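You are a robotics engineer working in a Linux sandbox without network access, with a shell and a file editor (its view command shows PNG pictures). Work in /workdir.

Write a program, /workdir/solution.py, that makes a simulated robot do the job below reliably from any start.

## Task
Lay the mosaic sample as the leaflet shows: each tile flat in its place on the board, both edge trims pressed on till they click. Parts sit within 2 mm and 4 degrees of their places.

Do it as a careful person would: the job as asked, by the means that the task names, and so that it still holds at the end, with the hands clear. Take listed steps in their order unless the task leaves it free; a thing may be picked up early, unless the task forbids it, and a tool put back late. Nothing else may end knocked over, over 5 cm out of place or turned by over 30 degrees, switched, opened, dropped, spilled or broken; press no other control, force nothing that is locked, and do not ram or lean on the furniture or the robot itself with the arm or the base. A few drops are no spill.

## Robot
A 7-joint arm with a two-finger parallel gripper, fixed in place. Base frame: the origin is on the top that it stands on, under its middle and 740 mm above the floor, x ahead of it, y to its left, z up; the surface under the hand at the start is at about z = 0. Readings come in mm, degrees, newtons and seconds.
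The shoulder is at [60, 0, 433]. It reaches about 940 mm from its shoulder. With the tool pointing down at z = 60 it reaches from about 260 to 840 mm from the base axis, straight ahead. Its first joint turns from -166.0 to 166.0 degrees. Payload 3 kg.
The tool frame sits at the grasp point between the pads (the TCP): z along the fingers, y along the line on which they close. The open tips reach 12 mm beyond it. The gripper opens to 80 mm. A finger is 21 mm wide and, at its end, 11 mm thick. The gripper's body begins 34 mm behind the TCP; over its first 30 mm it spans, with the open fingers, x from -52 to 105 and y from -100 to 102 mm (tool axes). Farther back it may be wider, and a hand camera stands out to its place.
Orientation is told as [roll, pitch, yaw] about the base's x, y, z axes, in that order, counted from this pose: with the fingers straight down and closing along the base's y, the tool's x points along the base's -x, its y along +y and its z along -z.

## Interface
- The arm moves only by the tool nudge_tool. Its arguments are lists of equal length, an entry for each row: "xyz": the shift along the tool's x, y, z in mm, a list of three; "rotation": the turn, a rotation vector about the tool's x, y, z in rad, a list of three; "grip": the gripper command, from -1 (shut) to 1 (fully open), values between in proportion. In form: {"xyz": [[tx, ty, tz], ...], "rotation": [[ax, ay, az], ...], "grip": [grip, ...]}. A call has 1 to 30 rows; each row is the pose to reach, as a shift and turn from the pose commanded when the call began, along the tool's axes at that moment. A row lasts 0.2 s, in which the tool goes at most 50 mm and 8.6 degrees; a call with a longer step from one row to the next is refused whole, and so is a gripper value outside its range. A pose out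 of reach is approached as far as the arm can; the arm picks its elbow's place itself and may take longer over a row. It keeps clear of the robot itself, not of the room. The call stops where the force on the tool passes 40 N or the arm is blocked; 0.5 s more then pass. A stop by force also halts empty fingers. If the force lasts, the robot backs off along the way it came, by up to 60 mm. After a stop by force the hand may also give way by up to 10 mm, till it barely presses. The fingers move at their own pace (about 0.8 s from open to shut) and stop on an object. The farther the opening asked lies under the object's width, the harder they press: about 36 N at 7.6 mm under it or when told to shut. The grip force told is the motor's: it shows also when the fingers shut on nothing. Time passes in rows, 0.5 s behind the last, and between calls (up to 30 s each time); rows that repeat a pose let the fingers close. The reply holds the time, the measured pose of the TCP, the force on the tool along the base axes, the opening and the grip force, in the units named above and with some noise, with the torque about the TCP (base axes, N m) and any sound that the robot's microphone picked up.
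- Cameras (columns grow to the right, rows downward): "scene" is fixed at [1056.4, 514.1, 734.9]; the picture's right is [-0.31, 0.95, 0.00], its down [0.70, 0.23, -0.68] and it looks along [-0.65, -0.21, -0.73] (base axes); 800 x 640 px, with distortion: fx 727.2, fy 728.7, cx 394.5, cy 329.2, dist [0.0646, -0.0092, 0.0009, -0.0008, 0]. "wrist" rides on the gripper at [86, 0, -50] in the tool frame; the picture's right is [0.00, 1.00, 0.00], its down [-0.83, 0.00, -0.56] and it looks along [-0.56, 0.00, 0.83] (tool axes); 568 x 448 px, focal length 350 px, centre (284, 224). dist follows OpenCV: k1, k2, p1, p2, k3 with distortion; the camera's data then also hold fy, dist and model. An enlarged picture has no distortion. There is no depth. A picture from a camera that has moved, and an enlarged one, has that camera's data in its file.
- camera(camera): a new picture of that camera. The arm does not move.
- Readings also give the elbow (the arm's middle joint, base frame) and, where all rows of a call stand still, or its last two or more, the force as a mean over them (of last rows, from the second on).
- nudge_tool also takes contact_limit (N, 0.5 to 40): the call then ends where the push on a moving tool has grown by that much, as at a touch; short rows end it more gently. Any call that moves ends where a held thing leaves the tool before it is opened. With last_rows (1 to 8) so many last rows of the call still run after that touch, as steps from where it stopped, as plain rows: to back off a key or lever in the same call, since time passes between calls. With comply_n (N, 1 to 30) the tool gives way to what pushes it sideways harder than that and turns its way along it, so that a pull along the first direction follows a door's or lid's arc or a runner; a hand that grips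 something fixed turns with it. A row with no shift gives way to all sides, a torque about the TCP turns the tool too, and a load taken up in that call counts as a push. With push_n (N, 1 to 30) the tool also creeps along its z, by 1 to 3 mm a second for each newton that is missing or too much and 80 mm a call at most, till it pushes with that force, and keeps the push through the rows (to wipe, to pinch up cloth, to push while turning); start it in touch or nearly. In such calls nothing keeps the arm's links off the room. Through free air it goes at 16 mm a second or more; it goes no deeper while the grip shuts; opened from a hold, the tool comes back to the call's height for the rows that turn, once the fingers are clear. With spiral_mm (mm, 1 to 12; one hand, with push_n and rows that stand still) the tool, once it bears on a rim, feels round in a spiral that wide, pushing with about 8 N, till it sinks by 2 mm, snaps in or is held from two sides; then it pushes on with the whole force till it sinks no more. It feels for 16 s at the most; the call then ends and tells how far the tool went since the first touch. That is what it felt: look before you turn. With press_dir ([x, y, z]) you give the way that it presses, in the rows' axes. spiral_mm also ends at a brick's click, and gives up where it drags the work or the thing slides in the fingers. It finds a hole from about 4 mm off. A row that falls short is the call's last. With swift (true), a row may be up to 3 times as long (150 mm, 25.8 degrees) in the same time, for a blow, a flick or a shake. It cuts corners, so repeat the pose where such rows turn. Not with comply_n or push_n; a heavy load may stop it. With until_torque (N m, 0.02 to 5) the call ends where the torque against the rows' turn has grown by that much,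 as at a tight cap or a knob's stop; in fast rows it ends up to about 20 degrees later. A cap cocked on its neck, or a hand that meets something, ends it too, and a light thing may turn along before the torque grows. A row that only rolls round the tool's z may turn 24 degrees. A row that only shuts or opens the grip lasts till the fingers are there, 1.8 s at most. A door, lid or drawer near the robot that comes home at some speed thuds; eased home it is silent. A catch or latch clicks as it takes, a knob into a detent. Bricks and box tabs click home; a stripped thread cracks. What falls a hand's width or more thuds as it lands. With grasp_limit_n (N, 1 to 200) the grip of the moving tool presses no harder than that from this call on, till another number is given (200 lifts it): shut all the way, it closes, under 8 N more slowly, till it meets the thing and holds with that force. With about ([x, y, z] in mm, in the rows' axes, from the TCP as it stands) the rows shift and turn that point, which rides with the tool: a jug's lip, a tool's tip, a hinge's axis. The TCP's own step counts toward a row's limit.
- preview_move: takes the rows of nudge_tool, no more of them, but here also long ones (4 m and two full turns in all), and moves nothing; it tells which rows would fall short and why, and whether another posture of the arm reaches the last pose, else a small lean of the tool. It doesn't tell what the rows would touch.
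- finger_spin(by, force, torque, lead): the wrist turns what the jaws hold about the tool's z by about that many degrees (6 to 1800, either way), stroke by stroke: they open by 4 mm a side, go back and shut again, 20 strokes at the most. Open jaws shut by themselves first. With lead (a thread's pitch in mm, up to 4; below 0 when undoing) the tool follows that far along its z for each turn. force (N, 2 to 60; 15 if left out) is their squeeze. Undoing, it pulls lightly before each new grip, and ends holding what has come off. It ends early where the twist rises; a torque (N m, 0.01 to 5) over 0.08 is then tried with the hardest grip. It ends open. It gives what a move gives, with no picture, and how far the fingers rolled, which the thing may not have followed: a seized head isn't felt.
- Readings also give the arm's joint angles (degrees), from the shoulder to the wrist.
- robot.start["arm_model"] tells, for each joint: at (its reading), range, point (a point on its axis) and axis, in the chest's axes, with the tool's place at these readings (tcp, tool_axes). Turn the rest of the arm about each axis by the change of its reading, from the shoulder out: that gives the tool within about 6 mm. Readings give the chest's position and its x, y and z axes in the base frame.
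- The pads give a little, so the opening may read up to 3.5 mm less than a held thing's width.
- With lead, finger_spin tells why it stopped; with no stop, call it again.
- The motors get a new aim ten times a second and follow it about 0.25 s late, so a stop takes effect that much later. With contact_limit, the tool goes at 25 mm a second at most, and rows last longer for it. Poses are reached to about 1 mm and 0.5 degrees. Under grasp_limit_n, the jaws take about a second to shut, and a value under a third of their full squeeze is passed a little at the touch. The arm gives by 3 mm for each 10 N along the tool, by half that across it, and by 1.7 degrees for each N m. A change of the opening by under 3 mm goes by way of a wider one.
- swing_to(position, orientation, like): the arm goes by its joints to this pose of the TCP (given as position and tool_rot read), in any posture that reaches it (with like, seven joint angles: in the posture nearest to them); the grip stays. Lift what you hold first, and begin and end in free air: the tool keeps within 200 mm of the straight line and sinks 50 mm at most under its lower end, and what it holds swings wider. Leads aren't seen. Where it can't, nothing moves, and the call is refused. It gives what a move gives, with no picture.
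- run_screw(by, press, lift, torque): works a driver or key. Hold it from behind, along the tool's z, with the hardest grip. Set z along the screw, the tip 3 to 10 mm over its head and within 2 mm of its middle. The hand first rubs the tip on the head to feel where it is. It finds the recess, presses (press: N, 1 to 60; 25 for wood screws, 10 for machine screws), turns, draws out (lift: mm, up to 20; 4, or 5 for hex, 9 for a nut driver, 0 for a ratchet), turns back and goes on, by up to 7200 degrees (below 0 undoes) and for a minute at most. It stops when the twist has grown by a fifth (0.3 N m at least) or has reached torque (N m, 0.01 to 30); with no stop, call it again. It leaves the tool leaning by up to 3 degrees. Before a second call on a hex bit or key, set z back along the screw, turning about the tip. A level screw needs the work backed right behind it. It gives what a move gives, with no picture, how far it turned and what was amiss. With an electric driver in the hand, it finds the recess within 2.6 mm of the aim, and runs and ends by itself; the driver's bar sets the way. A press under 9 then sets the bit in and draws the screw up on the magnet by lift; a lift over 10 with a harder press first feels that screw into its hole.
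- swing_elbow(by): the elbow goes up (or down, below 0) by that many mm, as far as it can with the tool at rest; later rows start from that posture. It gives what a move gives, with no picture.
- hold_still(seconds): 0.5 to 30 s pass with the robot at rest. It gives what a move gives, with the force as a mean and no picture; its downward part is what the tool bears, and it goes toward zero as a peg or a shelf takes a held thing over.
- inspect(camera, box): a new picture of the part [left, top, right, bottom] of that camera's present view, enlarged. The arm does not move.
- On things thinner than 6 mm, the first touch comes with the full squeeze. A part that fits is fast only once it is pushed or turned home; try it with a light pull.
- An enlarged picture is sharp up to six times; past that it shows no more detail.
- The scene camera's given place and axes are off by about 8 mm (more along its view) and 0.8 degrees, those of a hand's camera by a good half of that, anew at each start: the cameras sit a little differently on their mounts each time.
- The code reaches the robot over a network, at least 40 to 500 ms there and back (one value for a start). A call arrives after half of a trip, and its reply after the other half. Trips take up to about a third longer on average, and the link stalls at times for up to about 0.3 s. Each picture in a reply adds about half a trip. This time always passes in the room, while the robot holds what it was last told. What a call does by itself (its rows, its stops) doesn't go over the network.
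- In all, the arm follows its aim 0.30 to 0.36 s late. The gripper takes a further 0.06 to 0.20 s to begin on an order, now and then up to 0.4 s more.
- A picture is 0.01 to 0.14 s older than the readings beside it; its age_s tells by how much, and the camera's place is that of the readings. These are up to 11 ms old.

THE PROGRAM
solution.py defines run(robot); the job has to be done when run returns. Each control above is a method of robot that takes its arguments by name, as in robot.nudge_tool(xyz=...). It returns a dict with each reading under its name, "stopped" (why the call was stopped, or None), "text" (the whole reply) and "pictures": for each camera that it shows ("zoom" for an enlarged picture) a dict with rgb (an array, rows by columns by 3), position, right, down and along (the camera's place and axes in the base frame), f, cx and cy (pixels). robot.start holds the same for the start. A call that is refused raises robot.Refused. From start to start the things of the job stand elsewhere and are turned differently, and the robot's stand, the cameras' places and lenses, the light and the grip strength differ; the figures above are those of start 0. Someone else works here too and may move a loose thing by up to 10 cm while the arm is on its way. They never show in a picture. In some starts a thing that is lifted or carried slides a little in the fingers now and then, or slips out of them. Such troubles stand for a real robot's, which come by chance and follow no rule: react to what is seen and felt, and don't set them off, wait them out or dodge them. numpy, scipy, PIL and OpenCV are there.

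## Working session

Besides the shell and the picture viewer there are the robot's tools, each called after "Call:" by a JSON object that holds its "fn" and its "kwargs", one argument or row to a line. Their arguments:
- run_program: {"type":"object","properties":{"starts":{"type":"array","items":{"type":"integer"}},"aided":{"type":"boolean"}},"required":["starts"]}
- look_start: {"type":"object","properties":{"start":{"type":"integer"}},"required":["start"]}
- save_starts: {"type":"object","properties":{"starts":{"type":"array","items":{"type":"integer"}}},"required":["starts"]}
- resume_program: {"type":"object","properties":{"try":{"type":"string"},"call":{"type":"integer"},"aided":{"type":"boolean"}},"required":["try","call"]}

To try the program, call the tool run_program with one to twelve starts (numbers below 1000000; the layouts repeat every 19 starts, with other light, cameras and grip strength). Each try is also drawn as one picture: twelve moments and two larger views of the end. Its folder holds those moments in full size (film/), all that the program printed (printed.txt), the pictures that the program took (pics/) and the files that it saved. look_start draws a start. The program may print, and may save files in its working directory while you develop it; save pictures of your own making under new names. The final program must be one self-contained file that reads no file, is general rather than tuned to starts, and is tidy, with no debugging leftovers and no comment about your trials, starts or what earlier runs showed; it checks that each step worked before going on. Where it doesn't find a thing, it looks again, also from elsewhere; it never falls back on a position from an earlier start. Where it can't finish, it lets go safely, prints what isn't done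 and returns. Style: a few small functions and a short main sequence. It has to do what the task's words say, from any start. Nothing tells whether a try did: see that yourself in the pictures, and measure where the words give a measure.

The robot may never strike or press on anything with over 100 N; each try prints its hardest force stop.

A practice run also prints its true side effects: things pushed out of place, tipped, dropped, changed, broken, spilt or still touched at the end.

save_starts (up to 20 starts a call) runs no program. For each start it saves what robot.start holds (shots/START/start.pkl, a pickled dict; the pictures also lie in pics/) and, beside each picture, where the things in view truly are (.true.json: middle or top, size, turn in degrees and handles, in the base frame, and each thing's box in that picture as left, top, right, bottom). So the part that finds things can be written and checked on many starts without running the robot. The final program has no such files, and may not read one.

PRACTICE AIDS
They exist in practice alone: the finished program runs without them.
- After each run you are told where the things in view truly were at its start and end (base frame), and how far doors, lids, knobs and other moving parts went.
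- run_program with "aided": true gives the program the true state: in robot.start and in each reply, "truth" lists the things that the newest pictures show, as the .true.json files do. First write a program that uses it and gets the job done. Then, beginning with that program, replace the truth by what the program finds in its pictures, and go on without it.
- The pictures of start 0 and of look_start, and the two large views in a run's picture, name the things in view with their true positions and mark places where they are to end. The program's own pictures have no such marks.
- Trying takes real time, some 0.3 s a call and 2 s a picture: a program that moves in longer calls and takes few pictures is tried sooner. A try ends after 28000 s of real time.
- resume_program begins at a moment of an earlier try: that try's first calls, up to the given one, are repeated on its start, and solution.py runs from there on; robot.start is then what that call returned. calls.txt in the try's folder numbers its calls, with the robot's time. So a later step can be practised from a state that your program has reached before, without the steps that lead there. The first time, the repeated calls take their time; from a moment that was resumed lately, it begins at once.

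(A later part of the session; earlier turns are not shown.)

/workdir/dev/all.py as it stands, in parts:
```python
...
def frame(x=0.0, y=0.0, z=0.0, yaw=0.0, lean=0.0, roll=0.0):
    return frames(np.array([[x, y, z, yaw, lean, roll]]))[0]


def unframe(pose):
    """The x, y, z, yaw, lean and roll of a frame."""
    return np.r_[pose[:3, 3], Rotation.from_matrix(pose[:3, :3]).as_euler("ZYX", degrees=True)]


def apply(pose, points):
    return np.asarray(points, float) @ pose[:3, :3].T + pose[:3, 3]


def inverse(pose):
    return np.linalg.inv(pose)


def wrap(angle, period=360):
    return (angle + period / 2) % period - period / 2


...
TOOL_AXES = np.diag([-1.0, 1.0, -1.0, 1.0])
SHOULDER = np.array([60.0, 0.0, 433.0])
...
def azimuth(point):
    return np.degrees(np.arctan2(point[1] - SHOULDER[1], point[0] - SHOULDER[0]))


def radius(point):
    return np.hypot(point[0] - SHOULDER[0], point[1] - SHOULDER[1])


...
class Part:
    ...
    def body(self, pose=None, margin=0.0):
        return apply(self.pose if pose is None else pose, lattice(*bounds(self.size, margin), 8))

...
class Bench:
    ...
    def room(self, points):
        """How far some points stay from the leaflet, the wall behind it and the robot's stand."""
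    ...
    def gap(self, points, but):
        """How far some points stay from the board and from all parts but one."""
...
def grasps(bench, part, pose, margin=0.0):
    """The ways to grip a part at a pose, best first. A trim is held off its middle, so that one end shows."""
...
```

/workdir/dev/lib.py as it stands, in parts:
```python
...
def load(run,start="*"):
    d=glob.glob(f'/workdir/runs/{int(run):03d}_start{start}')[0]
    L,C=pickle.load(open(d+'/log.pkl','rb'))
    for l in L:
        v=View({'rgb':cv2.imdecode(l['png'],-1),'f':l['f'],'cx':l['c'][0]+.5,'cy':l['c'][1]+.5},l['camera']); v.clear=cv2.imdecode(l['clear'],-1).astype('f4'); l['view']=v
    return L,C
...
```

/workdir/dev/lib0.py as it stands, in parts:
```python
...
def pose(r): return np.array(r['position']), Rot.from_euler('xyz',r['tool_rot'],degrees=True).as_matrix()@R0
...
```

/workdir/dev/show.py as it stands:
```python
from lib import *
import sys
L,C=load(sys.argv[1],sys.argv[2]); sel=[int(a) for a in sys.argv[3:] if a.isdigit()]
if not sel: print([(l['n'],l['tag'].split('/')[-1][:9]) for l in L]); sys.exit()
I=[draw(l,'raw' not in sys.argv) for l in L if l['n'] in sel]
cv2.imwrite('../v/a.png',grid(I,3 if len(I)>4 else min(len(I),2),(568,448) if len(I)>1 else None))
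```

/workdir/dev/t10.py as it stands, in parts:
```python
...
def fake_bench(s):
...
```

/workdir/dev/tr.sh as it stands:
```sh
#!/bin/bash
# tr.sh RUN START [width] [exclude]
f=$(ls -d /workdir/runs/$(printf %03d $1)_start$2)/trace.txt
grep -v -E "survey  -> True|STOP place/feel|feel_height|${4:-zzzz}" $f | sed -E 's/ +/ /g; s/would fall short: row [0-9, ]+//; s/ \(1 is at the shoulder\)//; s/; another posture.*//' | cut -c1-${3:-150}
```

```bash
cd /workdir/dev; python3 - <<'E'
import pickle
L,C=pickle.load(open('/workdir/runs/015_start1/log.pkl','rb'))
last=None
for n,tag,r in C:
    if n>430: break
    if 'go' in tag.split('/')[-1:] : print(n,tag[-30:],r['position'],r['tool_rot'],r['joint angles'])
print([ (l['n'],l['tag']) for l in L if 280<l['n']<345])
E
```

```text
4 measure_board/go [437.9, -210.5, 200.8] [0.1, 0.0, -125.5] [-36.5, 8.1, 6.9, 150.3, -2.7, 21.5, 98.3]
5 measure_board/go [437.7, -210.4, 200.7] [0.1, 0.0, -125.4] [-36.5, 8.1, 6.9, 150.4, -2.6, 21.5, 98.3]
8 measure_board/go [407.2, -250.4, 85.1] [0.1, 0.0, -125.4] [-38.5, 29.4, 1.2, 146.0, -7.2, 4.6, 95.2]
11 measure_board/go [409.2, -250.6, 84.8] [-0.1, 0.0, -35.8] [-54.8, 31.0, 11.1, 142.9, -41.7, 8.7, 31.8]
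14 measure_board/go [368.8, -221.6, 200.9] [-0.1, 0.0, -35.8] [-78.4, 2.5, 41.4, 159.7, -5.6, 18.4, 4.1]
17 measure_board/go [380.0, -291.9, 200.7] [0.0, 0.0, 54.3] [-93.0, 12.6, 46.6, 149.3, -23.3, 23.7, -80.0]
20 measure_board/go [409.2, -251.5, 83.6] [0.0, 0.0, 54.3] [-65.5, 33.3, 19.5, 140.8, -55.4, 12.9, -48.6]
23 measure_board/go [409.5, -250.2, 85.7] [0.2, 0.2, 144.4] [-79.9, 37.5, 32.4, 139.2, -69.0, 20.6, -129.9]
26 measure_board/go [448.7, -279.5, 200.1] [0.1, 0.0, 144.4] [-96.0, 26.1, 55.6, 138.9, -42.1, 33.0, -150.5]
29 measure_leaflet/go [494.1, -88.4, 319.0] [-0.2, 10.3, 97.8] [-138.7, 13.8, 128.7, 147.1, -31.1, 42.7, -84.0]
32 keep_record/go [412.0, -308.9, 200.5] [-0.2, 0.0, 97.9] [-105.6, 26.4, 59.0, 140.7, -44.3, 32.9, -108.1]
35 sight/go [199.6, -306.5, 90.9] [-0.1, 0.0, 15.0] [-96.4, 27.2, 14.7, 152.3, -80.1, 6.7, -18.2]
38 go [200.4, -306.0, 38.7] [-0.1, 0.0, 15.0] [-94.4, 39.0, 12.3, 143.1, -100.8, 7.8, 1.1]
48 place/carry/go [349.5, -273.5, 56.6] [0.1, -0.3, -2.8] [-81.3, 39.2, 23.5, 140.2, -78.5, 14.6, 18.3]
60 place/press_home/go [349.4, -272.9, 52.7] [-0.3, 0.2, -2.9] [-80.9, 39.8, 23.4, 139.7, -79.9, 15.4, 19.9]
67 keep_record/go [341.4, -247.6, 200.0] [0.2, 0.0, -2.9] [-123.5, 9.3, 76.0, 159.5, -26.4, 20.3, -19.8]
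70 sight/go [674.3, -309.6, 88.9] [0.3, -0.1, 5.9] [-57.3, 63.0, 36.9, 86.6, -46.8, 46.7, -8.1]
73 go [675.1, -310.3, 38.5] [0.2, -0.2, 3.6] [-55.1, 69.2, 34.5, 82.0, -48.7, 44.3, -5.8]
84 place/carry/go [352.2, -235.0, 57.2] [-0.3, 0.0, 86.9] [-86.5, 41.1, 30.8, 142.6, -88.9, 19.4, -60.5]
96 place/press_home/go [351.7, -234.6, 51.0] [0.1, -0.1, 87.0] [-85.3, 41.9, 29.7, 141.9, -89.3, 19.3, -60.0]
103 keep_record/go [399.5, -309.9, 200.5] [-0.1, 0.0, 87.0] [-105.9, 23.8, 57.9, 142.6, -41.5, 30.8, -100.0]
106 sight/go [238.2, -228.6, 89.9] [0.0, 0.2, 141.0] [-107.6, 30.9, 33.5, 156.5, -100.7, 16.6, -118.0]
109 go [238.4, -229.6, 39.3] [0.0, 0.2, 138.4] [-107.3, 43.8, 31.2, 149.8, -113.1, 22.8, -107.3]
120 sight/go [237.9, -228.7, 88.9] [0.0, 0.2, 138.4] [-108.6, 31.5, 34.2, 156.4, -101.1, 17.3, -115.3]
123 sight/go [204.0, -271.5, 90.2] [-0.1, 0.1, 120.0] [-112.8, 30.3, 30.4, 154.6, -95.3, 14.7, -110.4]
126 go [207.3, -272.5, 40.5] [-0.1, 0.1, 119.6] [-111.1, 42.2, 28.0, 147.5, -108.3, 19.3, -99.8]
136 place/carry/go [389.2, -262.2, 58.2] [-0.1, -0.2, 87.3] [-95.5, 49.5, 42.1, 136.4, -85.4, 30.7, -67.6]
146 place/press_home/go [388.9, -262.6, 52.1] [-0.1, -0.2, 87.3] [-95.0, 50.5, 41.4, 135.8, -86.5, 30.6, -67.0]
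153 keep_record/go [399.8, -309.6, 198.7] [0.0, -0.2, 87.3] [-115.5, 34.2, 66.9, 140.8, -55.4, 38.7, -91.4]
156 sight/go [310.7, -356.9, 90.0] [-0.3, -0.1, 44.7] [-104.7, 39.6, 37.9, 138.2, -70.9, 24.2, -49.3]
159 go [307.4, -355.9, 37.6] [0.0, 0.2, 48.5] [-99.5, 47.7, 31.1, 132.7, -80.7, 22.9, -46.0]
169 place/carry/go [391.4, -224.1, 56.4] [0.1, 0.0, 87.1] [-88.8, 46.5, 38.7, 139.3, -87.2, 27.0, -60.0]
193 place/press_home/go [390.5, -223.9, 50.7] [0.1, 0.0, 87.5] [-89.0, 47.8, 38.6, 138.7, -88.7, 27.5, -59.7]
200 keep_record/go [400.4, -308.7, 198.1] [-0.4, 0.0, 87.5] [-113.1, 31.2, 64.5, 141.4, -52.4, 35.7, -93.4]
203 sight/go [147.6, -194.4, 90.6] [-0.3, 0.3, 110.7] [-124.3, 28.4, 30.9, 163.8, -122.3, 16.2, -83.9]
206 go [147.9, -194.7, 38.3] [-0.3, 0.3, 111.2] [-124.3, 42.8, 28.3, 157.6, -131.3, 24.7, -80.0]
219 place/carry/go [428.2, -264.6, 58.3] [0.2, 0.1, -2.9] [-104.4, 65.3, 55.3, 131.3, -91.8, 48.3, 22.6]
232 place/press_home/go [428.0, -265.3, 51.8] [0.2, 0.1, -2.9] [-103.9, 65.8, 54.5, 130.6, -92.4, 48.0, 22.7]
239 keep_record/go [342.4, -245.1, 198.8] [-0.3, 0.1, -2.9] [-137.1, 49.7, 82.7, 153.9, -75.8, 51.7, 12.2]
242 sight/go [574.6, -258.8, 90.4] [-0.4, 0.1, 38.7] [-86.3, 71.4, 60.9, 111.5, -81.6, 56.9, -20.8]
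245 go [573.6, -258.6, 40.3] [-0.4, 0.1, 37.7] [-83.4, 75.7, 56.4, 107.8, -85.5, 54.0, -19.0]
259 place/carry/go [430.4, -226.2, 58.5] [-0.1, 0.2, -3.1] [-101.4, 63.7, 54.8, 134.4, -93.6, 47.4, 29.1]
272 place/press_home/go [429.9, -225.9, 52.4] [-0.2, 0.0, -3.1] [-101.2, 64.4, 54.1, 134.0, -94.7, 47.2, 29.5]
279 keep_record/go [343.8, -248.2, 199.6] [0.1, -0.2, -3.0] [-136.9, 48.9, 82.4, 153.5, -74.6, 50.5, 11.2]
282 sight/go [340.8, -6.0, 89.9] [0.2, -0.2, -32.9] [-93.5, 56.1, 58.2, 160.3, -107.9, 47.5, 96.9]
285 drag/go [374.5, -136.0, 57.6] [0.0, -0.1, 72.7] [-97.4, 54.9, 49.8, 147.6, -102.5, 39.8, -29.9]
286 drag/go [342.0, -12.0, 41.9] [0.0, -0.1, 73.2] [-87.6, 62.0, 49.0, 154.6, -115.7, 47.6, -6.8]
292 sight/go [374.4, -42.4, 89.6] [0.0, -0.1, 57.3] [-93.3, 54.7, 58.0, 154.9, -102.0, 44.9, -1.1]
295 sight/go [412.6, -67.0, 169.7] [0.0, 0.1, 147.2] [-104.5, 50.3, 76.3, 155.1, -82.1, 48.9, -104.6]
298 go [365.5, -27.5, 38.8] [-0.1, -0.1, 56.0] [-87.1, 62.7, 49.5, 151.0, -112.9, 47.0, 6.9]
299 go [365.6, -27.6, 38.8] [-0.1, -0.1, 56.0] [-87.1, 62.7, 49.5, 151.0, -112.9, 47.0, 6.8]
307 sight/go [366.4, -26.5, 90.1] [-0.1, -0.1, 56.0] [-92.8, 55.7, 58.5, 156.4, -103.8, 46.3, 3.2]
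310 sight/go [320.4, -22.3, 169.0] [0.1, -0.2, -3.8] [-76.4, -11.9, 91.8, 173.7, 65.0, 13.1, -45.1]
311 sight/go [320.5, -22.5, 169.0] [0.1, -0.2, -3.8] [-76.4, -11.9, 91.8, 173.7, 64.9, 13.1, -45.0]
314 go [368.0, -26.5, 57.9] [-0.1, 0.1, 66.7] [-123.1, -43.1, 141.8, 150.8, 105.1, 25.9, -146.4]
315 go [368.8, -26.2, 37.8] [0.0, 0.0, 66.7] [-124.7, -47.2, 143.9, 148.2, 108.8, 27.1, -148.7]
326 sight/go [368.7, -26.0, 89.6] [0.0, 0.0, 66.8] [-120.8, -35.8, 138.1, 154.7, 96.9, 23.1, -141.0]
329 sight/go [322.0, -30.4, 169.3] [-0.1, -0.2, 6.8] [-77.4, -30.8, 96.9, 171.0, 82.2, 30.7, -66.9]
330 sight/go [322.1, -30.6, 169.3] [-0.1, -0.2, 6.8] [-77.4, -30.8, 96.9, 171.0, 82.1, 30.8, -66.9]
333 go [368.2, -26.1, 38.1] [0.0, 0.0, 73.7] [-123.0, -48.1, 142.7, 148.5, 108.9, 28.5, -155.0]
334 go [368.2, -26.1, 38.1] [0.0, -0.1, 73.8] [-123.0, -48.1, 142.7, 148.5, 108.9, 28.6, -155.1]
342 ind_dropped/change_on_board/go [343.6, -246.6, 199.9] [0.3, -0.2, -3.2] [-126.2, -43.0, 98.0, 154.1, 71.1, 45.9, -85.9]
345 find_dropped/fit_freely/go [265.9, -237.2, 120.5] [0.3, -0.2, -3.1] [-141.4, -46.0, 116.9, 158.2, 94.1, 40.3, -107.4]
358 find_dropped/fit_freely/go [277.9, -249.0, 120.3] [0.0, -0.1, 91.7] [-141.1, -50.3, 115.7, 155.8, 93.5, 44.1, -200.6]
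361 find_dropped/fit_freely/go [281.5, -235.7, 119.6] [0.1, -0.1, -71.2] [-141.2, -45.5, 117.9, 156.8, 92.9, 39.2, -36.7]
362 find_dropped/fit_freely/go [283.0, -230.7, 119.5] [0.1, -0.1, -123.0] [-140.8, -44.4, 118.4, 157.1, 92.8, 37.9, 15.8]
365 find_dropped/sight/go [354.4, -64.1, 120.6] [0.0, 0.0, 37.6] [-109.9, -37.1, 121.6, 159.9, 92.6, 31.0, -112.9]
366 find_dropped/sight/go [372.2, -25.6, 90.2] [0.0, 0.0, 73.8] [-110.2, -42.7, 129.6, 154.8, 98.4, 31.9, -145.5]
369 find_dropped/sight/go [350.5, -100.6, 168.9] [-0.3, -0.4, 13.6] [-97.0, -44.0, 101.2, 163.8, 84.6, 42.9, -87.4]
371 find_dropped/sight/go [401.3, -87.0, 169.9] [0.1, 0.0, 134.1] [-105.4, -34.2, 107.3, 157.1, 72.5, 34.3, -197.9]
372 find_dropped/sight/go [400.9, -57.7, 169.9] [0.1, -0.1, 134.1] [-99.7, -33.2, 106.8, 158.1, 72.5, 33.4, -193.3]
375 find_dropped/fit_freely/go [374.4, -33.2, 120.3] [0.1, -0.1, 134.1] [-128.8, -24.0, 141.5, 158.4, 80.6, 15.0, -199.3]
378 find_dropped/fit_freely/go [372.0, -21.1, 119.5] [0.1, -0.1, -26.1] [-117.9, -27.5, 134.2, 158.4, 85.6, 19.4, -39.4]
379 find_dropped/fit_freely/go [370.4, -15.6, 120.0] [0.0, -0.1, -105.8] [-113.9, -28.8, 131.7, 158.6, 86.3, 21.0, 41.4]
382 find_dropped/fit_freely/go [357.2, -27.4, 120.2] [0.2, 0.0, 14.0] [-118.3, -26.4, 134.1, 160.2, 87.9, 18.8, -82.8]
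385 go [366.9, -18.9, 38.6] [0.2, 0.1, 68.6] [-123.6, -46.8, 144.1, 148.6, 108.5, 26.9, -149.2]
392 ind_dropped/change_on_board/go [343.3, -246.1, 199.8] [0.2, -0.2, -3.1] [-126.2, -41.1, 98.1, 154.4, 69.8, 44.2, -85.2]
395 find_dropped/fit_freely/go [266.2, -238.3, 119.0] [0.1, 0.0, -3.1] [-143.5, -44.2, 118.4, 157.9, 93.5, 38.0, -107.8]
408 find_dropped/fit_freely/go [278.3, -248.2, 120.2] [0.2, -0.1, 92.0] [-143.1, -47.0, 117.2, 155.8, 91.9, 40.6, -200.7]
411 find_dropped/fit_freely/go [281.7, -234.4, 119.9] [-0.1, 0.1, -71.1] [-142.3, -43.7, 118.7, 156.8, 91.8, 37.4, -36.4]
412 find_dropped/fit_freely/go [283.1, -229.9, 120.2] [-0.1, 0.1, -122.9] [-141.5, -43.1, 118.8, 157.3, 91.8, 36.8, 16.0]
415 find_dropped/sight/go [353.5, -57.5, 119.9] [-0.2, 0.1, 39.1] [-111.1, -34.8, 123.8, 160.1, 92.3, 28.2, -113.5]
416 find_dropped/sight/go [365.2, -25.3, 90.7] [-0.1, 0.1, 68.5] [-111.9, -40.5, 131.4, 155.6, 99.2, 29.4, -141.6]
419 find_dropped/sight/go [328.6, -48.7, 169.6] [0.2, 0.1, 8.9] [-82.3, -36.6, 97.9, 169.3, 83.3, 36.7, -73.0]
421 find_dropped/sight/go [394.5, -60.9, 169.5] [0.0, 0.2, 128.6] [-104.4, -24.4, 110.0, 160.2, 65.6, 25.1, -184.5]
422 find_dropped/sight/go [394.5, -60.9, 169.5] [0.0, 0.1, 128.6] [-104.4, -24.4, 109.9, 160.2, 65.5, 25.2, -184.6]
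425 find_dropped/fit_freely/go [370.8, -32.3, 120.1] [0.0, 0.1, 128.6] [-123.7, -25.7, 137.5, 158.6, 83.9, 17.1, -195.6]
428 find_dropped/fit_freely/go [366.5, -17.5, 119.3] [-0.1, 0.0, -34.6] [-116.6, -27.4, 134.0, 159.0, 86.6, 19.3, -31.0]
429 find_dropped/fit_freely/go [364.5, -13.7, 120.1] [-0.1, -0.1, -86.2] [-114.1, -27.9, 132.6, 159.4, 87.1, 20.1, 21.3]
[(283, 'sight'), (293, 'sight'), (296, 'sight'), (308, 'sight'), (312, 'sight'), (327, 'sight'), (331, 'sight'), (343, 'find_dropped/change_on_board')]
```

```bash
cd /workdir/dev; python3 show.py 15 1 283 293 296 308 312 327 raw; python3 - <<'E'
from lib import *
L,C=load(15,1)
for l in L:
    if l['n'] in (283,293,296,308,312):
        print(l['n'],[(t['centre'],t['yaw'],t.get('size')) for t in l['truth'] if 'small' in t['name'] and abs(t['centre'][1])<80])
for n,tag,r in C:
    if 285<n<292 or 298<n<306: print(n,tag,r['position'],r['contact_force'],r['moment'],r['gripper_width'])
import pickle
print(pickle.load(open('/workdir/shots/1/start.pkl','rb'))['arm_model'])
E
```

```text
283 [([342.0, -5.0, 5.0], 147.0, [23.0, 23.0, 10.0])]
293 [([368.0, -28.0, 12.0], 90.0, [23.0, 23.0, 10.0])]
296 [([368.0, -28.0, 12.0], 90.0, [23.0, 23.0, 10.0])]
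308 [([366.0, -27.0, 12.0], -72.0, [23.0, 23.0, 10.0])]
312 [([366.0, -27.0, 12.0], -72.0, [23.0, 23.0, 10.0])]
286 drag/go [342.0, -12.0, 41.9] [0.8, 0.4, 0.4] [0.01, -0.02, -0.02] 0.2
287 drag [342.8, -11.7, 21.9] [0.6, 0.4, -0.1] [0.0, -0.05, 0.01] 0.2
288 drag [342.8, -11.7, 21.9] [-1.4, -1.4, 8.7] [-0.05, -0.02, -0.02] 0.2
289 drag [376.1, -49.3, 20.4] [-0.3, -0.1, 4.9] [0.08, 0.1, -0.02] 0.2
290 drag [375.4, -49.5, 42.2] [0.3, -0.6, -0.4] [0.0, -0.03, -0.01] 0.2
299 go [365.6, -27.6, 38.8] [0.0, 0.6, 0.1] [-0.01, 0.03, 0.01] 37.2
300 pick [365.6, -27.6, 38.8] [-0.4, -1.1, -0.8] [0.0, -0.01, -0.01] 37.2
301 pick [366.7, -26.6, 15.5] [-0.6, -0.4, 0.3] [-0.01, -0.01, 0.0] 37.2
302 pick/settle [366.6, -26.6, 15.6] [0.9, 0.6, -0.5] [-0.01, -0.01, 0.02] 37.2
303 pick [366.7, -26.6, 15.5] [0.2, 0.1, -0.6] [-0.03, -0.01, -0.01] 9.2
304 pick [366.7, -26.6, 15.5] [-0.9, 0.6, 0.2] [0.03, -0.01, 0.0] 37.3
305 pick [365.9, -26.4, 77.7] [0.1, -0.2, 0.6] [-0.01, -0.03, -0.01] 37.3
{'at': [-17.91, 5.94, 13.34, 140.53, -2.35, 33.68, -2.7], 'range': [[-164.0, 164.0], [-99.0, 99.0], [-164.0, 164.0], [6.0, 174.0], [-164.0, 164.0], [-33.0, 179.0], [-209.0, 119.0]], 'point': [[60.0, 0.0, 0.0], [60.0, 0.0, 0.0], [91.1, -10.1, 314.3], [173.0, -16.5, 306.0], [454.2, -32.8, 32.3], [454.2, -32.8, 32.3], [542.2, -36.8, -74.6]], 'axis': [[0.0, 0.0, 1.0], [0.3075, 0.9515, 0.0], [0.0985, -0.0318, 0.9946], [0.0809, 0.9964, 0.0239], [0.5544, -0.0251, -0.8319], [0.0469, 0.9989, 0.0011], [0.0006, 0.0011, -1.0]], 'slides': [False, False, False, False, False, False, False], 'tcp': [542.2, -36.7, -174.6], 'tool_axes': [[-1.0, -0.0003, -0.0006], [-0.0003, 1.0, 0.0011], [0.0006, 0.0011, -1.0]]}
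```

View /workdir/v/a.png

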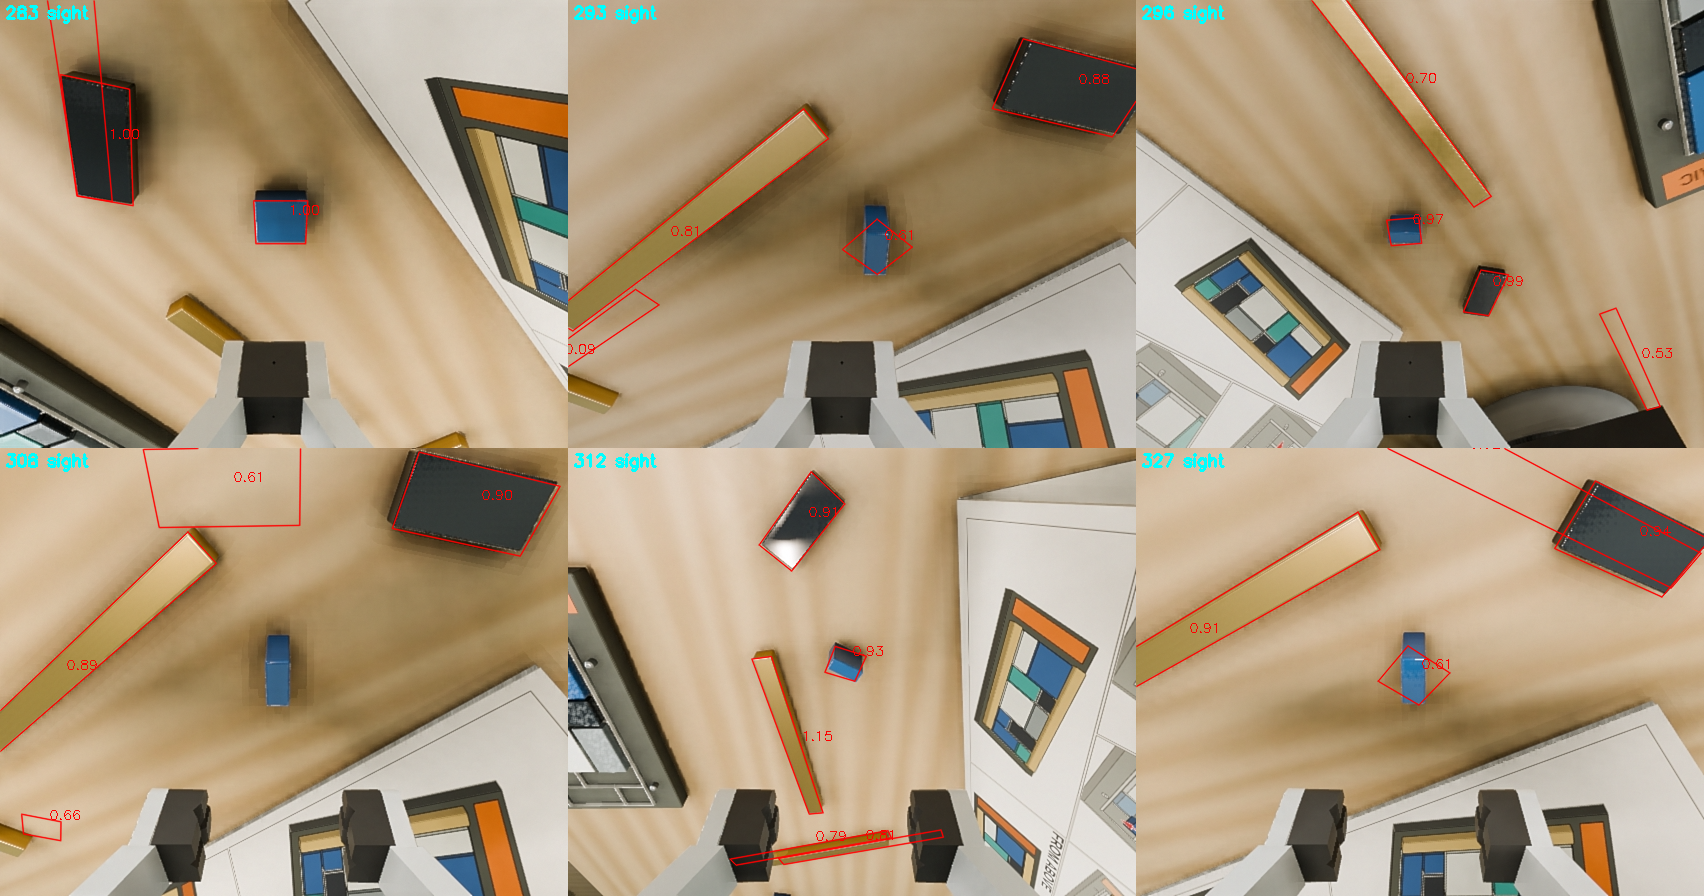

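```bash
cd /workdir/dev; cat t10.py; sed -n 1,25p t6.py; ./tr.sh 15 2 150 'preview|elbow|drag blue large|sight blue large' | sed -n 36,75p
```

```text
from lib import *
from t6 import true_parts
import time,sys
ORDER=[1,0,3,2,5,4,7,6,9,8,10,11]
class Fake:
    def __init__(s,k): s.start=pickle.load(open(f'/workdir/shots/{k}/start.pkl','rb'))
def fake_bench(s):
    b=Bench(Fake(s)); T=truth(s); b.board=true_board(T); b.leaflet=true_leaflet(T)
    if b.leaflet is None:
        v=start_view(s,'scene'); b.leaflet=b.board@inverse(find_pattern(v,BOARD_PATTERN))@find_pattern(v,LEAFLET_PATTERN)
    P=true_parts(T); assert len(P)==12,(s,len(P))
    for p,k in zip(b.parts,ORDER): assert P[k][0]==p.size; p.pose=P[k][1]
    tiles = [part.body(margin=10) for part in b.parts if part.size != TRIM]
    b.table = Delaunay(np.concatenate([*tiles, b.board_points(), b.leaflet_points(), [(0, 0, 0)]])[:, :2])
    return b
if __name__=='__main__':
  for s in map(int,sys.argv[1:]) if sys.argv[1:] else range(19):
    b=fake_bench(s)
    for i,p in enumerate(b.parts):
        g=grasps(b,p,p.pose)
        if not g:
            t=time.time(); sh=list(itertools.islice(shifts(b,p),16)); res='NONE'
            for k,start in enumerate(itertools.islice(pressing_spots(b,p),30)):
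                slide=next((path for path in (line(start,start+x,5) for x in sh) if all(fits(b,p,q) for q in path[::-3])),None)
                if slide is not None: res='k%d at %s rel %.0f lean %.0f shift %s'%(k,apply(inverse(p.pose),start[:3])[:2].round(),start[3]-azimuth(start),start[4],(slide[-1]-start)[:2].round()); break
            print(s,i,p,p.pose[:2,3].round(),'r%.0f'%radius(p.pose[:3,3]),'shifts',len(sh),res,'%.1fs'%(time.time()-t))
        p.laid=True; p.pose=b.board@p.place
from lib import *
import time,sys
def true_parts(T):
    P=[t for t in T if 'tile' in t['name'] or 'trim' in t['name']]
    return [(tuple(int(a) for a in t['size']),frame(*t['centre'][:2],t['size'][2],t['yaw'])) for t in P]
names=['blueL','white','blackS','teal','grey','whiteL','black','blueS','tealS','blue','trim','trim']
I=[]
if __name__=='__main__':
  for s in range(19):
    v=start_view(s,'scene'); T=truth(s); B=find_pattern(v,BOARD_PATTERN); Lf=find_pattern(v,LEAFLET_PATTERN)
    v.hide(apply(B@frame(*BOARD_MIDDLE),lattice(*bounds(BOARD_SIZE,4))))
    v.hide(apply(Lf,np.r_[on_sheet([(-215,-6),(215,-6),(-215,300),(215,300)]),[(-215,195,0),(215,195,0)]]))
    v.hide(lattice((-195,-135,65),(155,220,105)))
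    [v.hide(lattice(*b,50)) for b in STAND]
    t=time.time(); F=find_parts(v,B[:3,3],560); t=time.time()-t
    D=B@inverse(true_board(T)); P=true_parts(T); out=''; used=set()
    for n,(size,pose) in zip(names,P):
        p=D@pose; d=[np.linalg.norm(f.pose[:2,3]-p[:2,3]) if f.size==size else 1e9 for f in F]; k=int(np.argmin(d))
        if d[k]>28: out+=' MISS:'+n
        else: used.add(k); out+=' %.2f'%F[k].score
    print(s,'%.1fs'%t,out,'| extra',[(f.size[:2],round(f.score,2)) for k,f in enumerate(F) if k not in used])
    I.append(cv2.resize(np.dstack([v.dbg[0]*255,v.dbg[1]*200,v.dbg[1]*255]).astype('u1')[::-1],(400,400),interpolation=cv2.INTER_AREA))
  cv2.imwrite('../v/a.png',grid(I,5))
 131 242 sight blue large tile -> True (1.00 True [-0.41 -1.12 0.63] [ 844.7 -111.9 10. 28.3 0. 0. ]) 
 131 242 drag blue large tile -> False [4.3]
 135 251 sight blue large tile -> True (1.00 True [-0.41 -1.12 0.64] [ 844.9 -111.8 10. 28.3 0. 0. ]) 
 135 251 drag blue large tile -> False [5.0]
 139 260 sight blue large tile -> True (1.00 True [-0.41 -1.1 0.63] [ 844.6 -112. 10. 28.2 0. 0. ]) 
 139 260 drag blue large tile -> False [4.1]
 140 266 TROUBLE the blue large tile could not be laid
 140 266 ===== 2 teal long tile [ 412.7 -249.5 10. 87. 0. 0. ]
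 143 271 sight teal long tile -> True (1.00 True [-0.02 -0.96 0.18] [ 412.5 -247.1 10. 85.5 0. 0. ]) 
 154 288 measure_hold -> True (-0.14 0.45) 
 155 291 pick teal long tile G[ 412.5 -247.1 15.5 -4.5 0. ] o63 -> True 
 158 294 board_in_place -> True ([0.1 0.16 0.01] [0.04 0.05 0.04] 0.89) 
 172 318 press_home teal long tile -> True ((0.00) ) 
 175 321 ===== 3 black small tile [ 702.2 -293. 10. 81. 0. 0. ]
 178 324 sight black small tile -> True (0.99 True [-1.12 -0.24 0.27] [ 703.6 -289.6 10. 87.6 0. 0. ]) 
 188 341 measure_hold -> True (-0.03 0.43) 
 189 343 pick black small tile G[ 703.6 -289.6 15.5 -2.4 0. ] o37 -> True 
 192 348 board_in_place -> True ([0.06 0.19 0.03] [0.04 0.05 0.05] 0.99) 
 214 380 press_home black small tile -> True ((0.00) ) 
 217 384 ===== 4 white large tile [ 348.2 -117.5 10. 15. 0. 0. ]
 220 389 sight white large tile -> True (1.00 True [ 0.23 -0.13 0.21] [ 350.5 -115.4 10. 14.8 0. 0. ]) 
 233 408 measure_hold -> True (0.21 0.54) 
 234 410 pick white large tile G[ 350.5 -115.4 15.5 14.8 0. ] o63 -> True 
 237 413 board_in_place -> True ([0. 0.51 0.29] [4. 0.06 0.09] 1.00) 
 270 463 press_home white large tile -> True ((-0.10) ) 
 273 466 ===== 5 grey long tile [ 808.7 -258.5 10. 90. 0. 0. ]
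 276 470 sight grey long tile -> True (1.00 True [-0. -0.2 0.26] [ 807.8 -257.9 10. 90. 0. 0. ]) 
 281 470 go [ 813.59 -265.95 44.31 145.69 15. ] -> False 
 286 470 go [ 813.64 -257.69 44.31 146.25 15. ] -> False 
 291 470 go [ 814.42 -264.31 44.31 160.69 15. ] -> False 
 296 470 go [ 814.45 -256.05 44.31 161.25 15. ] -> False 
 301 470 go [ 814.8 -262.51 44.31 175.69 15. ] -> False 
 306 470 go [ 814.81 -254.24 44.31 176.25 15. ] -> False 
 311 470 go [ 813.44 -260.92 44.87 10.69 -20. ] -> False 
 316 470 go [ 808.05 -254.31 43.92 -3.92 -12. ] -> False 
 321 470 go [ 807.92 -252.28 43.92 11.08 -12. ] -> False 
 326 470 go [ 808.03 -262.59 43.92 -4.49 -12. ] -> False 
 331 470 go [ 812.96 -251.24 44.87 26.25 -20. ] -> False 
 336 470 go [ 807.64 -256.3 43.92 -18.92 -12. ] -> False 
 341 470 go [ 807.61 -264.57 43.92 -19.49 -12. ] -> False 
```

```bash
cd /workdir/dev; cat > t11.py <<'E'
from t10 import *
for s in range(19):
    b=fake_bench(s)
    for i,p in enumerate(b.parts):
        if not grasps(b,p,p.pose):
            q=unframe(inverse(b.leaflet)@p.pose); c=p.pose[:3,3]
            print(s,i,p,c[:2].round(),'r%.0f'%radius(c),'leaflet xy',q[:2].round(),'yaw %.0f'%wrap(q[3],180),'rel %.0f'%wrap(unframe(p.pose)[3]-azimuth(c),180),'gap %.0f'%b.gap(p.body(),p),'room %.0f'%b.room(p.body()))
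        p.laid=True; p.pose=b.board@p.place
E
python3 t11.py
```

```text
0 9 teal small tile [570. 632.] r812 leaflet xy [262. -79.] yaw 35 rel 25 gap 85 room 51
0 10 gold edge trim [407. 533.] r636 leaflet xy [ 74. -46.] yaw 4 rel -12 gap 95 room 25
1 6 blue small tile [342.  -5.] r282 leaflet xy [-144.  -56.] yaw -41 rel -32 gap 50 room 32
2 1 blue large tile [ 846. -112.] r794 leaflet xy [ 317. -247.] yaw -68 rel -54 gap 46 room 186
2 5 grey long tile [ 808. -258.] r791 leaflet xy [ 264. -388.] yaw 84 rel -71 gap 62 room 316
3 3 black small tile [691. 468.] r786 leaflet xy [ 235. -318.] yaw -21 rel -12 gap 29 room 264
3 9 teal small tile [675. 519.] r805 leaflet xy [ 261. -271.] yaw 62 rel 68 gap 177 room 222
3 11 gold edge trim [346. 447.] r531 leaflet xy [-18. -83.] yaw -5 rel -16 gap 130 room 56
4 1 blue large tile [ 786. -360.] r810 leaflet xy [ 339. -335.] yaw -5 rel 19 gap 102 room 269
4 6 blue small tile [ 175. -170.] r205 leaflet xy [-278. -167.] yaw -53 rel 1 gap 32 room 75
4 10 gold edge trim [630. -97.] r578 leaflet xy [174. -78.] yaw 24 rel 32 gap 31 room 32
5 2 teal long tile [ 124. -163.] r175 leaflet xy [-366. -161.] yaw 66 rel -36 gap 58 room 33
5 6 blue small tile [  53. -231.] r231 leaflet xy [-446. -217.] yaw 19 rel -60 gap 40 room 109
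5 7 black long tile [ -23. -197.] r214 leaflet xy [-516. -172.] yaw -10 rel -68 gap 210 room 80
6 5 grey long tile [229.  26.] r171 leaflet xy [234. -98.] yaw -60 rel -64 gap 51 room 58
6 10 gold edge trim [171. 173.] r206 leaflet xy [ 278. -249.] yaw 84 rel 32 gap 137 room 57
7 0 white long tile [185. 176.] r216 leaflet xy [-399. -129.] yaw -26 rel -35 gap 80 room 66
7 8 blue long tile [638. 529.] r784 leaflet xy [ 170. -210.] yaw 8 rel 12 gap 69 room 168
8 0 white long tile [176. 157.] r195 leaflet xy [-272.  -80.] yaw 4 rel 2 gap 40 room 54
8 7 black long tile [234. 217.] r278 leaflet xy [-189.  -88.] yaw 65 rel 66 gap 26 room 50
9 3 black small tile [695. 524.] r823 leaflet xy [ 376. -303.] yaw -24 rel -11 gap 63 room 250
9 9 teal small tile [701. 430.] r772 leaflet xy [ 304. -365.] yaw -90 rel -71 gap 142 room 308
10 3 black small tile [264. 569.] r604 leaflet xy [-82. -74.] yaw 43 rel 15 gap 60 room 47
10 5 grey long tile [582. 621.] r811 leaflet xy [ 189. -248.] yaw 23 rel 15 gap 45 room 197
10 8 blue long tile [626. 553.] r791 leaflet xy [ 177. -328.] yaw -15 rel -17 gap 46 room 270
10 9 teal small tile [495. 651.] r783 leaflet xy [ 145. -168.] yaw 34 rel 20 gap 59 room 130
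10 11 gold edge trim [376. 663.] r734 leaflet xy [ 64. -79.] yaw 27 rel 4 gap 81 room 23
11 0 white long tile [212. -70.] r167 leaflet xy [-278. -120.] yaw 43 rel 67 gap 68 room 75
11 3 black small tile [ 804. -297.] r801 leaflet xy [ 317. -338.] yaw -4 rel 17 gap 16 room 284
11 5 grey long tile [ 838. -151.] r793 leaflet xy [ 349. -191.] yaw 3 rel 13 gap 65 room 154
11 8 blue long tile [ 784. -243.] r764 leaflet xy [ 296. -284.] yaw -48 rel -30 gap 94 room 224
11 11 gold edge trim [505. -32.] r446 leaflet xy [ 14. -78.] yaw 10 rel 13 gap 126 room 45
12 3 black small tile [484. -73.] r430 leaflet xy [-30. -52.] yaw -85 rel -72 gap 17 room 31
12 8 blue long tile [ 838. -300.] r834 leaflet xy [ 311. -299.] yaw -58 rel -34 gap 181 room 236
13 0 white long tile [749. 359.] r777 leaflet xy [-330. -330.] yaw 85 rel 53 gap 78 room 265
13 5 grey long tile [ 53. 276.] r276 leaflet xy [ 358. -199.] yaw -70 rel 15 gap 154 room 74
13 11 gold edge trim [381. 104.] r337 leaflet xy [ 19. -50.] yaw -1 rel -23 gap 134 room 33
14 9 teal small tile [ 416. -697.] r783 leaflet xy [ 383. -207.] yaw -11 rel -2 gap 125 room 167
14 10 gold edge trim [ 101. -221.] r225 leaflet xy [-187. -180.] yaw 10 rel 35 gap 81 room 47
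15 5 grey long tile [233. 154.] r232 leaflet xy [ 147. -152.] yaw 38 rel -2 gap 101 room 88
15 11 gold edge trim [456.  51.] r399 leaflet xy [-72. -42.] yaw -6 rel -11 gap 162 room 18
16 0 white long tile [222. -13.] r163 leaflet xy [-185. -320.] yaw 50 rel 59 gap 20 room 82
16 2 teal long tile [179. 125.] r173 leaflet xy [-219. -179.] yaw 1 rel -41 gap 37 room 51
16 7 black long tile [247. 225.] r293 leaflet xy [-144.  -84.] yaw 28 rel -18 gap 133 room 51
17 9 teal small tile [ 847. -128.] r797 leaflet xy [ 285. -156.] yaw -46 rel -41 gap 239 room 119
18 6 blue small tile [157. -47.] r108 leaflet xy [-337. -257.] yaw 28 rel 64 gap 53 room 36
18 7 black long tile [204.  23.] r146 leaflet xy [-279. -196.] yaw -71 rel -70 gap 98 room 73
18 8 blue long tile [850.  62.] r792 leaflet xy [ 364. -270.] yaw -23 rel -17 gap 69 room 216
```

```bash
cd /workdir/dev; cat > kin.py <<'E'
from lib import *
M=pickle.load(open('/workdir/shots/1/start.pkl','rb'))['arm_model']
def fk(q):
    T=np.eye(4); pts=[]
    for a,p,ax,qq in zip(M['at'],M['point'],M['axis'],q):
        pts.append(apply(T,p)+(0,0,433))
        R=np.eye(4); R[:3,:3]=Rotation.from_rotvec(np.radians(qq-a)*np.array(ax)/np.linalg.norm(ax)).as_matrix(); R[:3,3]=p-R[:3,:3]@p
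        T=T@R
    E=np.eye(4); E[:3,:3]=np.array(M['tool_axes']).T; E[:3,3]=M['tcp']
    return frame(z=433)@T@E@TOOL_AXES,np.array(pts)
LO,HI=np.array(M['range']).T
def ik(H,like,w=1e-3):
    def c(q):
        D=inverse(H)@fk(q)[0]; return np.r_[D[:3,3],Rotation.from_matrix(D[:3,:3]).as_rotvec()*300,w*(q-like)]
    r=least_squares(c,np.clip(like,LO+1e-3,HI-1e-3),bounds=(LO,HI)); return r.x,np.linalg.norm(r.fun[:6])
if __name__=='__main__':
  for q in ([-105.6, 26.4, 59.0, 140.7, -44.3, 32.9, -108.1],[-123.5, 9.3, 76.0, 159.5, -26.4, 20.3, -19.8],[-136.9, 48.9, 82.4, 153.5, -74.6, 50.5, 11.2],[-126.2, -43.0, 98.0, 154.1, 71.1, 45.9, -85.9],[-138.7, 13.8, 128.7, 147.1, -31.1, 42.7, -84.0],[-78.4, 2.5, 41.4, 159.7, -5.6, 18.4, 4.1]):
    q=np.array(q); H,P=fk(q); u=unframe(H); az=azimuth(u)
    q2,e=ik(H,np.array([az,15,0,145,0,20,az-u[3]]),1e-2)
    D=np.array([unframe(inverse(H)@fk(q+(q2-q)*k)[0]) for k in np.linspace(0,1,21)])
    print(u.round(),'elbow off',(frame(yaw=-az)[:3,:3]@(P[3]-SHOULDER)).round(),q2.round(),'dev',D.min(0).round(),D.max(0).round())
E
python3 kin.py
```

```text
[ 412. -309.  201.   98.    0.   -0.] elbow off [ 141. -130.  264.] [ -41.   12.    0.  144.    0.   24. -139.] dev [  0.   0. -33.  -0.  -4.  -0.] [19. 11.  0.  1.  0.  4.]
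[ 342. -247.  200.   -3.   -0.    0.] elbow off [ 89. -59. 309.] [-41.   1.   0. 161.   1.  18. -39.] dev [-10.  -0. -17.  -0.   0.  -0.] [0. 5. 0. 0. 3. 1.]
[ 344. -248.  200.   -3.   -0.    0.] elbow off [  57. -252.  200.] [-41.   2.   0. 160.   1.  18. -39.] dev [-67.  -0. -91.  -0.   0.  -0.] [ 0. 87.  0.  9. 18. 17.]
[ 343. -246.  200.   -3.   -0.    0.] elbow off [ 63. 230. 223.] [-41.   2.   0. 161.   1.  18. -39.] dev [ 0. -7. -0. -1. -9. -4.] [ 38.   0. 106.   1.   0.   0.]
[494. -88. 319.  98.  10.  -0.] elbow off [ 36. -59. 319.] [-14.  -9.   4. 148. -15.  38. -96.] dev [ -1.  -0. -71.   0.  -3.  -0.] [22. 27.  0.  2.  2. 10.]
[ 369. -222.  201.  -36.   -0.   -0.] elbow off [ 93. -11. 313.] [-36.   2.  -0. 160.  -0.  18.   0.] dev [-1. -0. -1. -0.  0. -0.] [0. 0. 0. 0. 0. 0.]
```

```bash
cd /workdir; grep -n "" runs/015_start1/calls.txt | sed -n '278,282p;341,344p' | cut -c1-150; cat > solution.py <<'E'
import numpy as np
def run(robot):
    r=robot.hold_still(seconds=0.5)
    print(r['t'],r['position'],r['tool_rot'],r['joint angles'],r['elbow'])
    p=r['position']; az=np.degrees(np.arctan2(p[1],p[0]-60)); yaw=r['tool_rot'][2]
    try:
        r=robot.swing_to(position=p,orientation=r['tool_rot'],like=[az,15,0,145,0,20,az-yaw])
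        print(r['text'])
    except robot.Refused as e: print('refused',e)
    r=robot.nudge_tool(xyz=[[0,0,0]],rotation=[[0,0,0]],grip=[0]); print(r['t'],r['position'],r['tool_rot'],r['joint angles'],r['elbow'])
    for k in range(3):
      for s in (1,-1):
        r=robot.nudge_tool(xyz=[[0,0,0]]*12,rotation=[[0,0,s*np.radians(7.5*(i+1))] for i in range(12)],grip=[0]*12); print(r['t'],r['position'],r['tool_rot'],r['joint angles'],r['elbow'])
    for s in (1,-1):
        r=robot.nudge_tool(xyz=[[0,0,0]]*5,rotation=[[0,0,s*np.radians(20*(i+1))] for i in range(5)],grip=[0]*5); print(r['t'],r['position'],r['tool_rot'],r['joint angles'],r['elbow'])
E
```

```text
278:278 399.6 s preview_move
279:279 402.2 s nudge_tool
280:280 402.4 s inspect
281:281 402.7 s preview_move
282:282 406.6 s nudge_tool
341:341 522.8 s preview_move
342:342 527.9 s nudge_tool
343:343 528.0 s inspect
344:344 528.5 s preview_move
```

Call:
{"fn": "resume_program", "kwargs": {
  "try": "015_start1",
  "call": 280
}}

```text
start 1: the program ran to its end; ended at 430 s after 11 calls; force stops 0; side effects: none; picture: runs/016_start1/film.png
truly, at the start (base frame, mm): sample board middle [403.0, -250.0, 11.0], turned -3.0 degrees; large mosaic tile middle [675.0, -310.0, 5.0], turned 93.0 degrees; long mosaic tile middle [199.0, -307.0, 5.0], turned -165.0 degrees; small mosaic tile middle [307.0, -356.0, 5.0], turned -42.0 degrees; long mosaic tile middle [237.0, -228.0, 5.0], turned -42.0 degrees; long mosaic tile middle [574.0, -259.0, 5.0], turned 38.0 degrees; large mosaic tile middle [149.0, -196.0, 5.0], turned -69.0 degrees; long mosaic tile middle [275.0, -45.0, 5.0], turned -44.0 degrees; small mosaic tile middle [342.0, -5.0, 5.0], turned 147.0 degrees; small mosaic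 tile middle [764.0, -241.0, 5.0], turned 140.0 degrees; long mosaic tile middle [755.0, -145.0, 5.0], turned -19.0 degrees; edge trim middle [451.0, -78.0, 6.0], turned 5.0 degrees; edge trim middle [624.0, -87.0, 6.0], turned 105.0 degrees; leaflet middle [463.0, 166.0, 133.0], turned 8.0 degrees
truly, at the end (base frame, mm): sample board middle [403.0, -250.0, 11.0], turned -3.0 degrees; large mosaic tile middle [351.0, -235.0, 21.0], turned 178.0 degrees; long mosaic tile middle [349.0, -274.0, 21.0], turned 177.0 degrees; small mosaic tile middle [391.0, -223.0, 21.0], turned -3.0 degrees; long mosaic tile middle [389.0, -263.0, 21.0], turned -93.0 degrees; long mosaic tile middle [429.0, -225.0, 21.0], turned -3.0 degrees; large mosaic tile middle [428.0, -265.0, 21.0], turned 177.0 degrees; long mosaic tile middle [275.0, -45.0, 5.0], turned -44.0 degrees; small mosaic tile middle [342.0, -5.0, 5.0], turned 147.0 degrees; small mosaic tile middle [764.0, -241.0, 5.0], turned 140.0 degrees; long mosaic tile middle [755.0, -145.0, 5.0], turned -19.0 degrees; edge trim middle [451.0, -78.0, 6.0], turned 5.0 degrees; edge trim middle [624.0, -87.0, 6.0], turned 105.0 degrees; leaflet middle [463.0, 166.0, 133.0], turned 8.0 degrees
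401.3 [344.6, -247.7, 199.4] [0.0, 0.0, -3.0] [-136.3, 47.9, 82.2, 153.5, -74.1, 49.9, 11.3] [-59.2, -223.7, 638.2]
t: 405.3
position: [344.6, -248.1, 199.2]
tool_rot: [0.2, 0.0, -3.0]
contact_force: [-0.4, 0.0, 0.8]
moment: [0.0, -0.02, -0.02]
gripper_width: 0.1
grip_force: 26.3
joint angles: [-50.9, 2.0, 9.6, 160.1, -0.6, 18.1, -37.7]
elbow: [128.8, -63.2, 744.6]
chest position: [0.0, 0.1, 433.0]
chest axes: [[1.0, 0.0, 0.0], [0.0, 1.0, 0.0], [0.0, 0.0, 1.0]]
406.8 [344.6, -248.1, 199.2] [0.2, 0.0, -3.0] [-50.9, 2.0, 9.6, 160.1, -0.6, 18.1, -37.7] [128.8, -63.2, 744.6]
410.1 [344.0, -247.8, 199.6] [0.1, -0.1, -93.1] [-45.6, 1.7, 4.4, 160.4, -0.6, 17.8, 52.4] [129.5, -60.5, 744.2]
413.5 [344.4, -247.3, 199.2] [-0.1, 0.0, -3.0] [-46.9, 1.8, 5.7, 160.3, -0.8, 17.8, -37.5] [129.7, -60.6, 746.6]
416.8 [344.4, -248.1, 199.5] [-0.2, -0.1, -93.1] [-42.0, 1.8, 0.8, 160.2, -0.8, 18.1, 52.7] [128.6, -62.2, 745.5]
420.0 [344.5, -248.4, 199.2] [0.0, 0.0, -3.0] [-43.7, 1.9, 2.6, 160.2, -0.2, 17.9, -37.9] [128.6, -62.2, 745.5]
423.3 [344.8, -248.1, 199.0] [-0.1, -0.2, -92.9] [-38.9, 1.9, -2.1, 160.2, -0.5, 17.9, 52.4] [132.3, -61.3, 744.8]
426.6 [345.1, -247.1, 198.8] [0.0, -0.1, -2.9] [-40.9, 1.9, 0.0, 160.3, 0.2, 17.8, -38.3] [128.8, -57.7, 747.3]
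428.4 [344.7, -247.7, 199.1] [-0.1, 0.3, -103.2] [-35.6, 1.9, -5.2, 160.1, 1.2, 18.2, 61.2] [130.5, -58.8, 745.9]
430.3 [345.0, -247.3, 199.1] [0.2, 0.0, -2.9] [-37.9, 1.9, -3.0, 160.1, 0.7, 18.2, -38.7] [130.5, -58.8, 745.9]
```

```bash
cd /workdir/dev; python3 show.py 15 3 | tr -d "'" | tail -c 700; python3 show.py 15 3 410 446 498 502 505 508
```

```text
ght), (317, measure_h), (321, board_in_), (327, held), (340, keep_reco), (343, sight), (351, measure_h), (355, board_in_), (369, held), (382, keep_reco), (385, sight), (394, sight), (406, measure_h), (410, board_in_), (419, held), (432, keep_reco), (435, sight), (442, measure_h), (446, board_in_), (454, held), (473, keep_reco), (476, sight), (485, sight), (494, measure_h), (498, board_in_), (501, measure_b), (504, measure_b), (507, measure_b), (510, measure_b), (513, measure_b), (516, measure_b), (519, measure_b), (522, measure_b), (524, find_fixt), (527, measure_b), (530, measure_b), (533, measure_b), (536, measure_b), (539, measure_b), (542, measure_b), (545, measure_b), (548, measure_b)]
```

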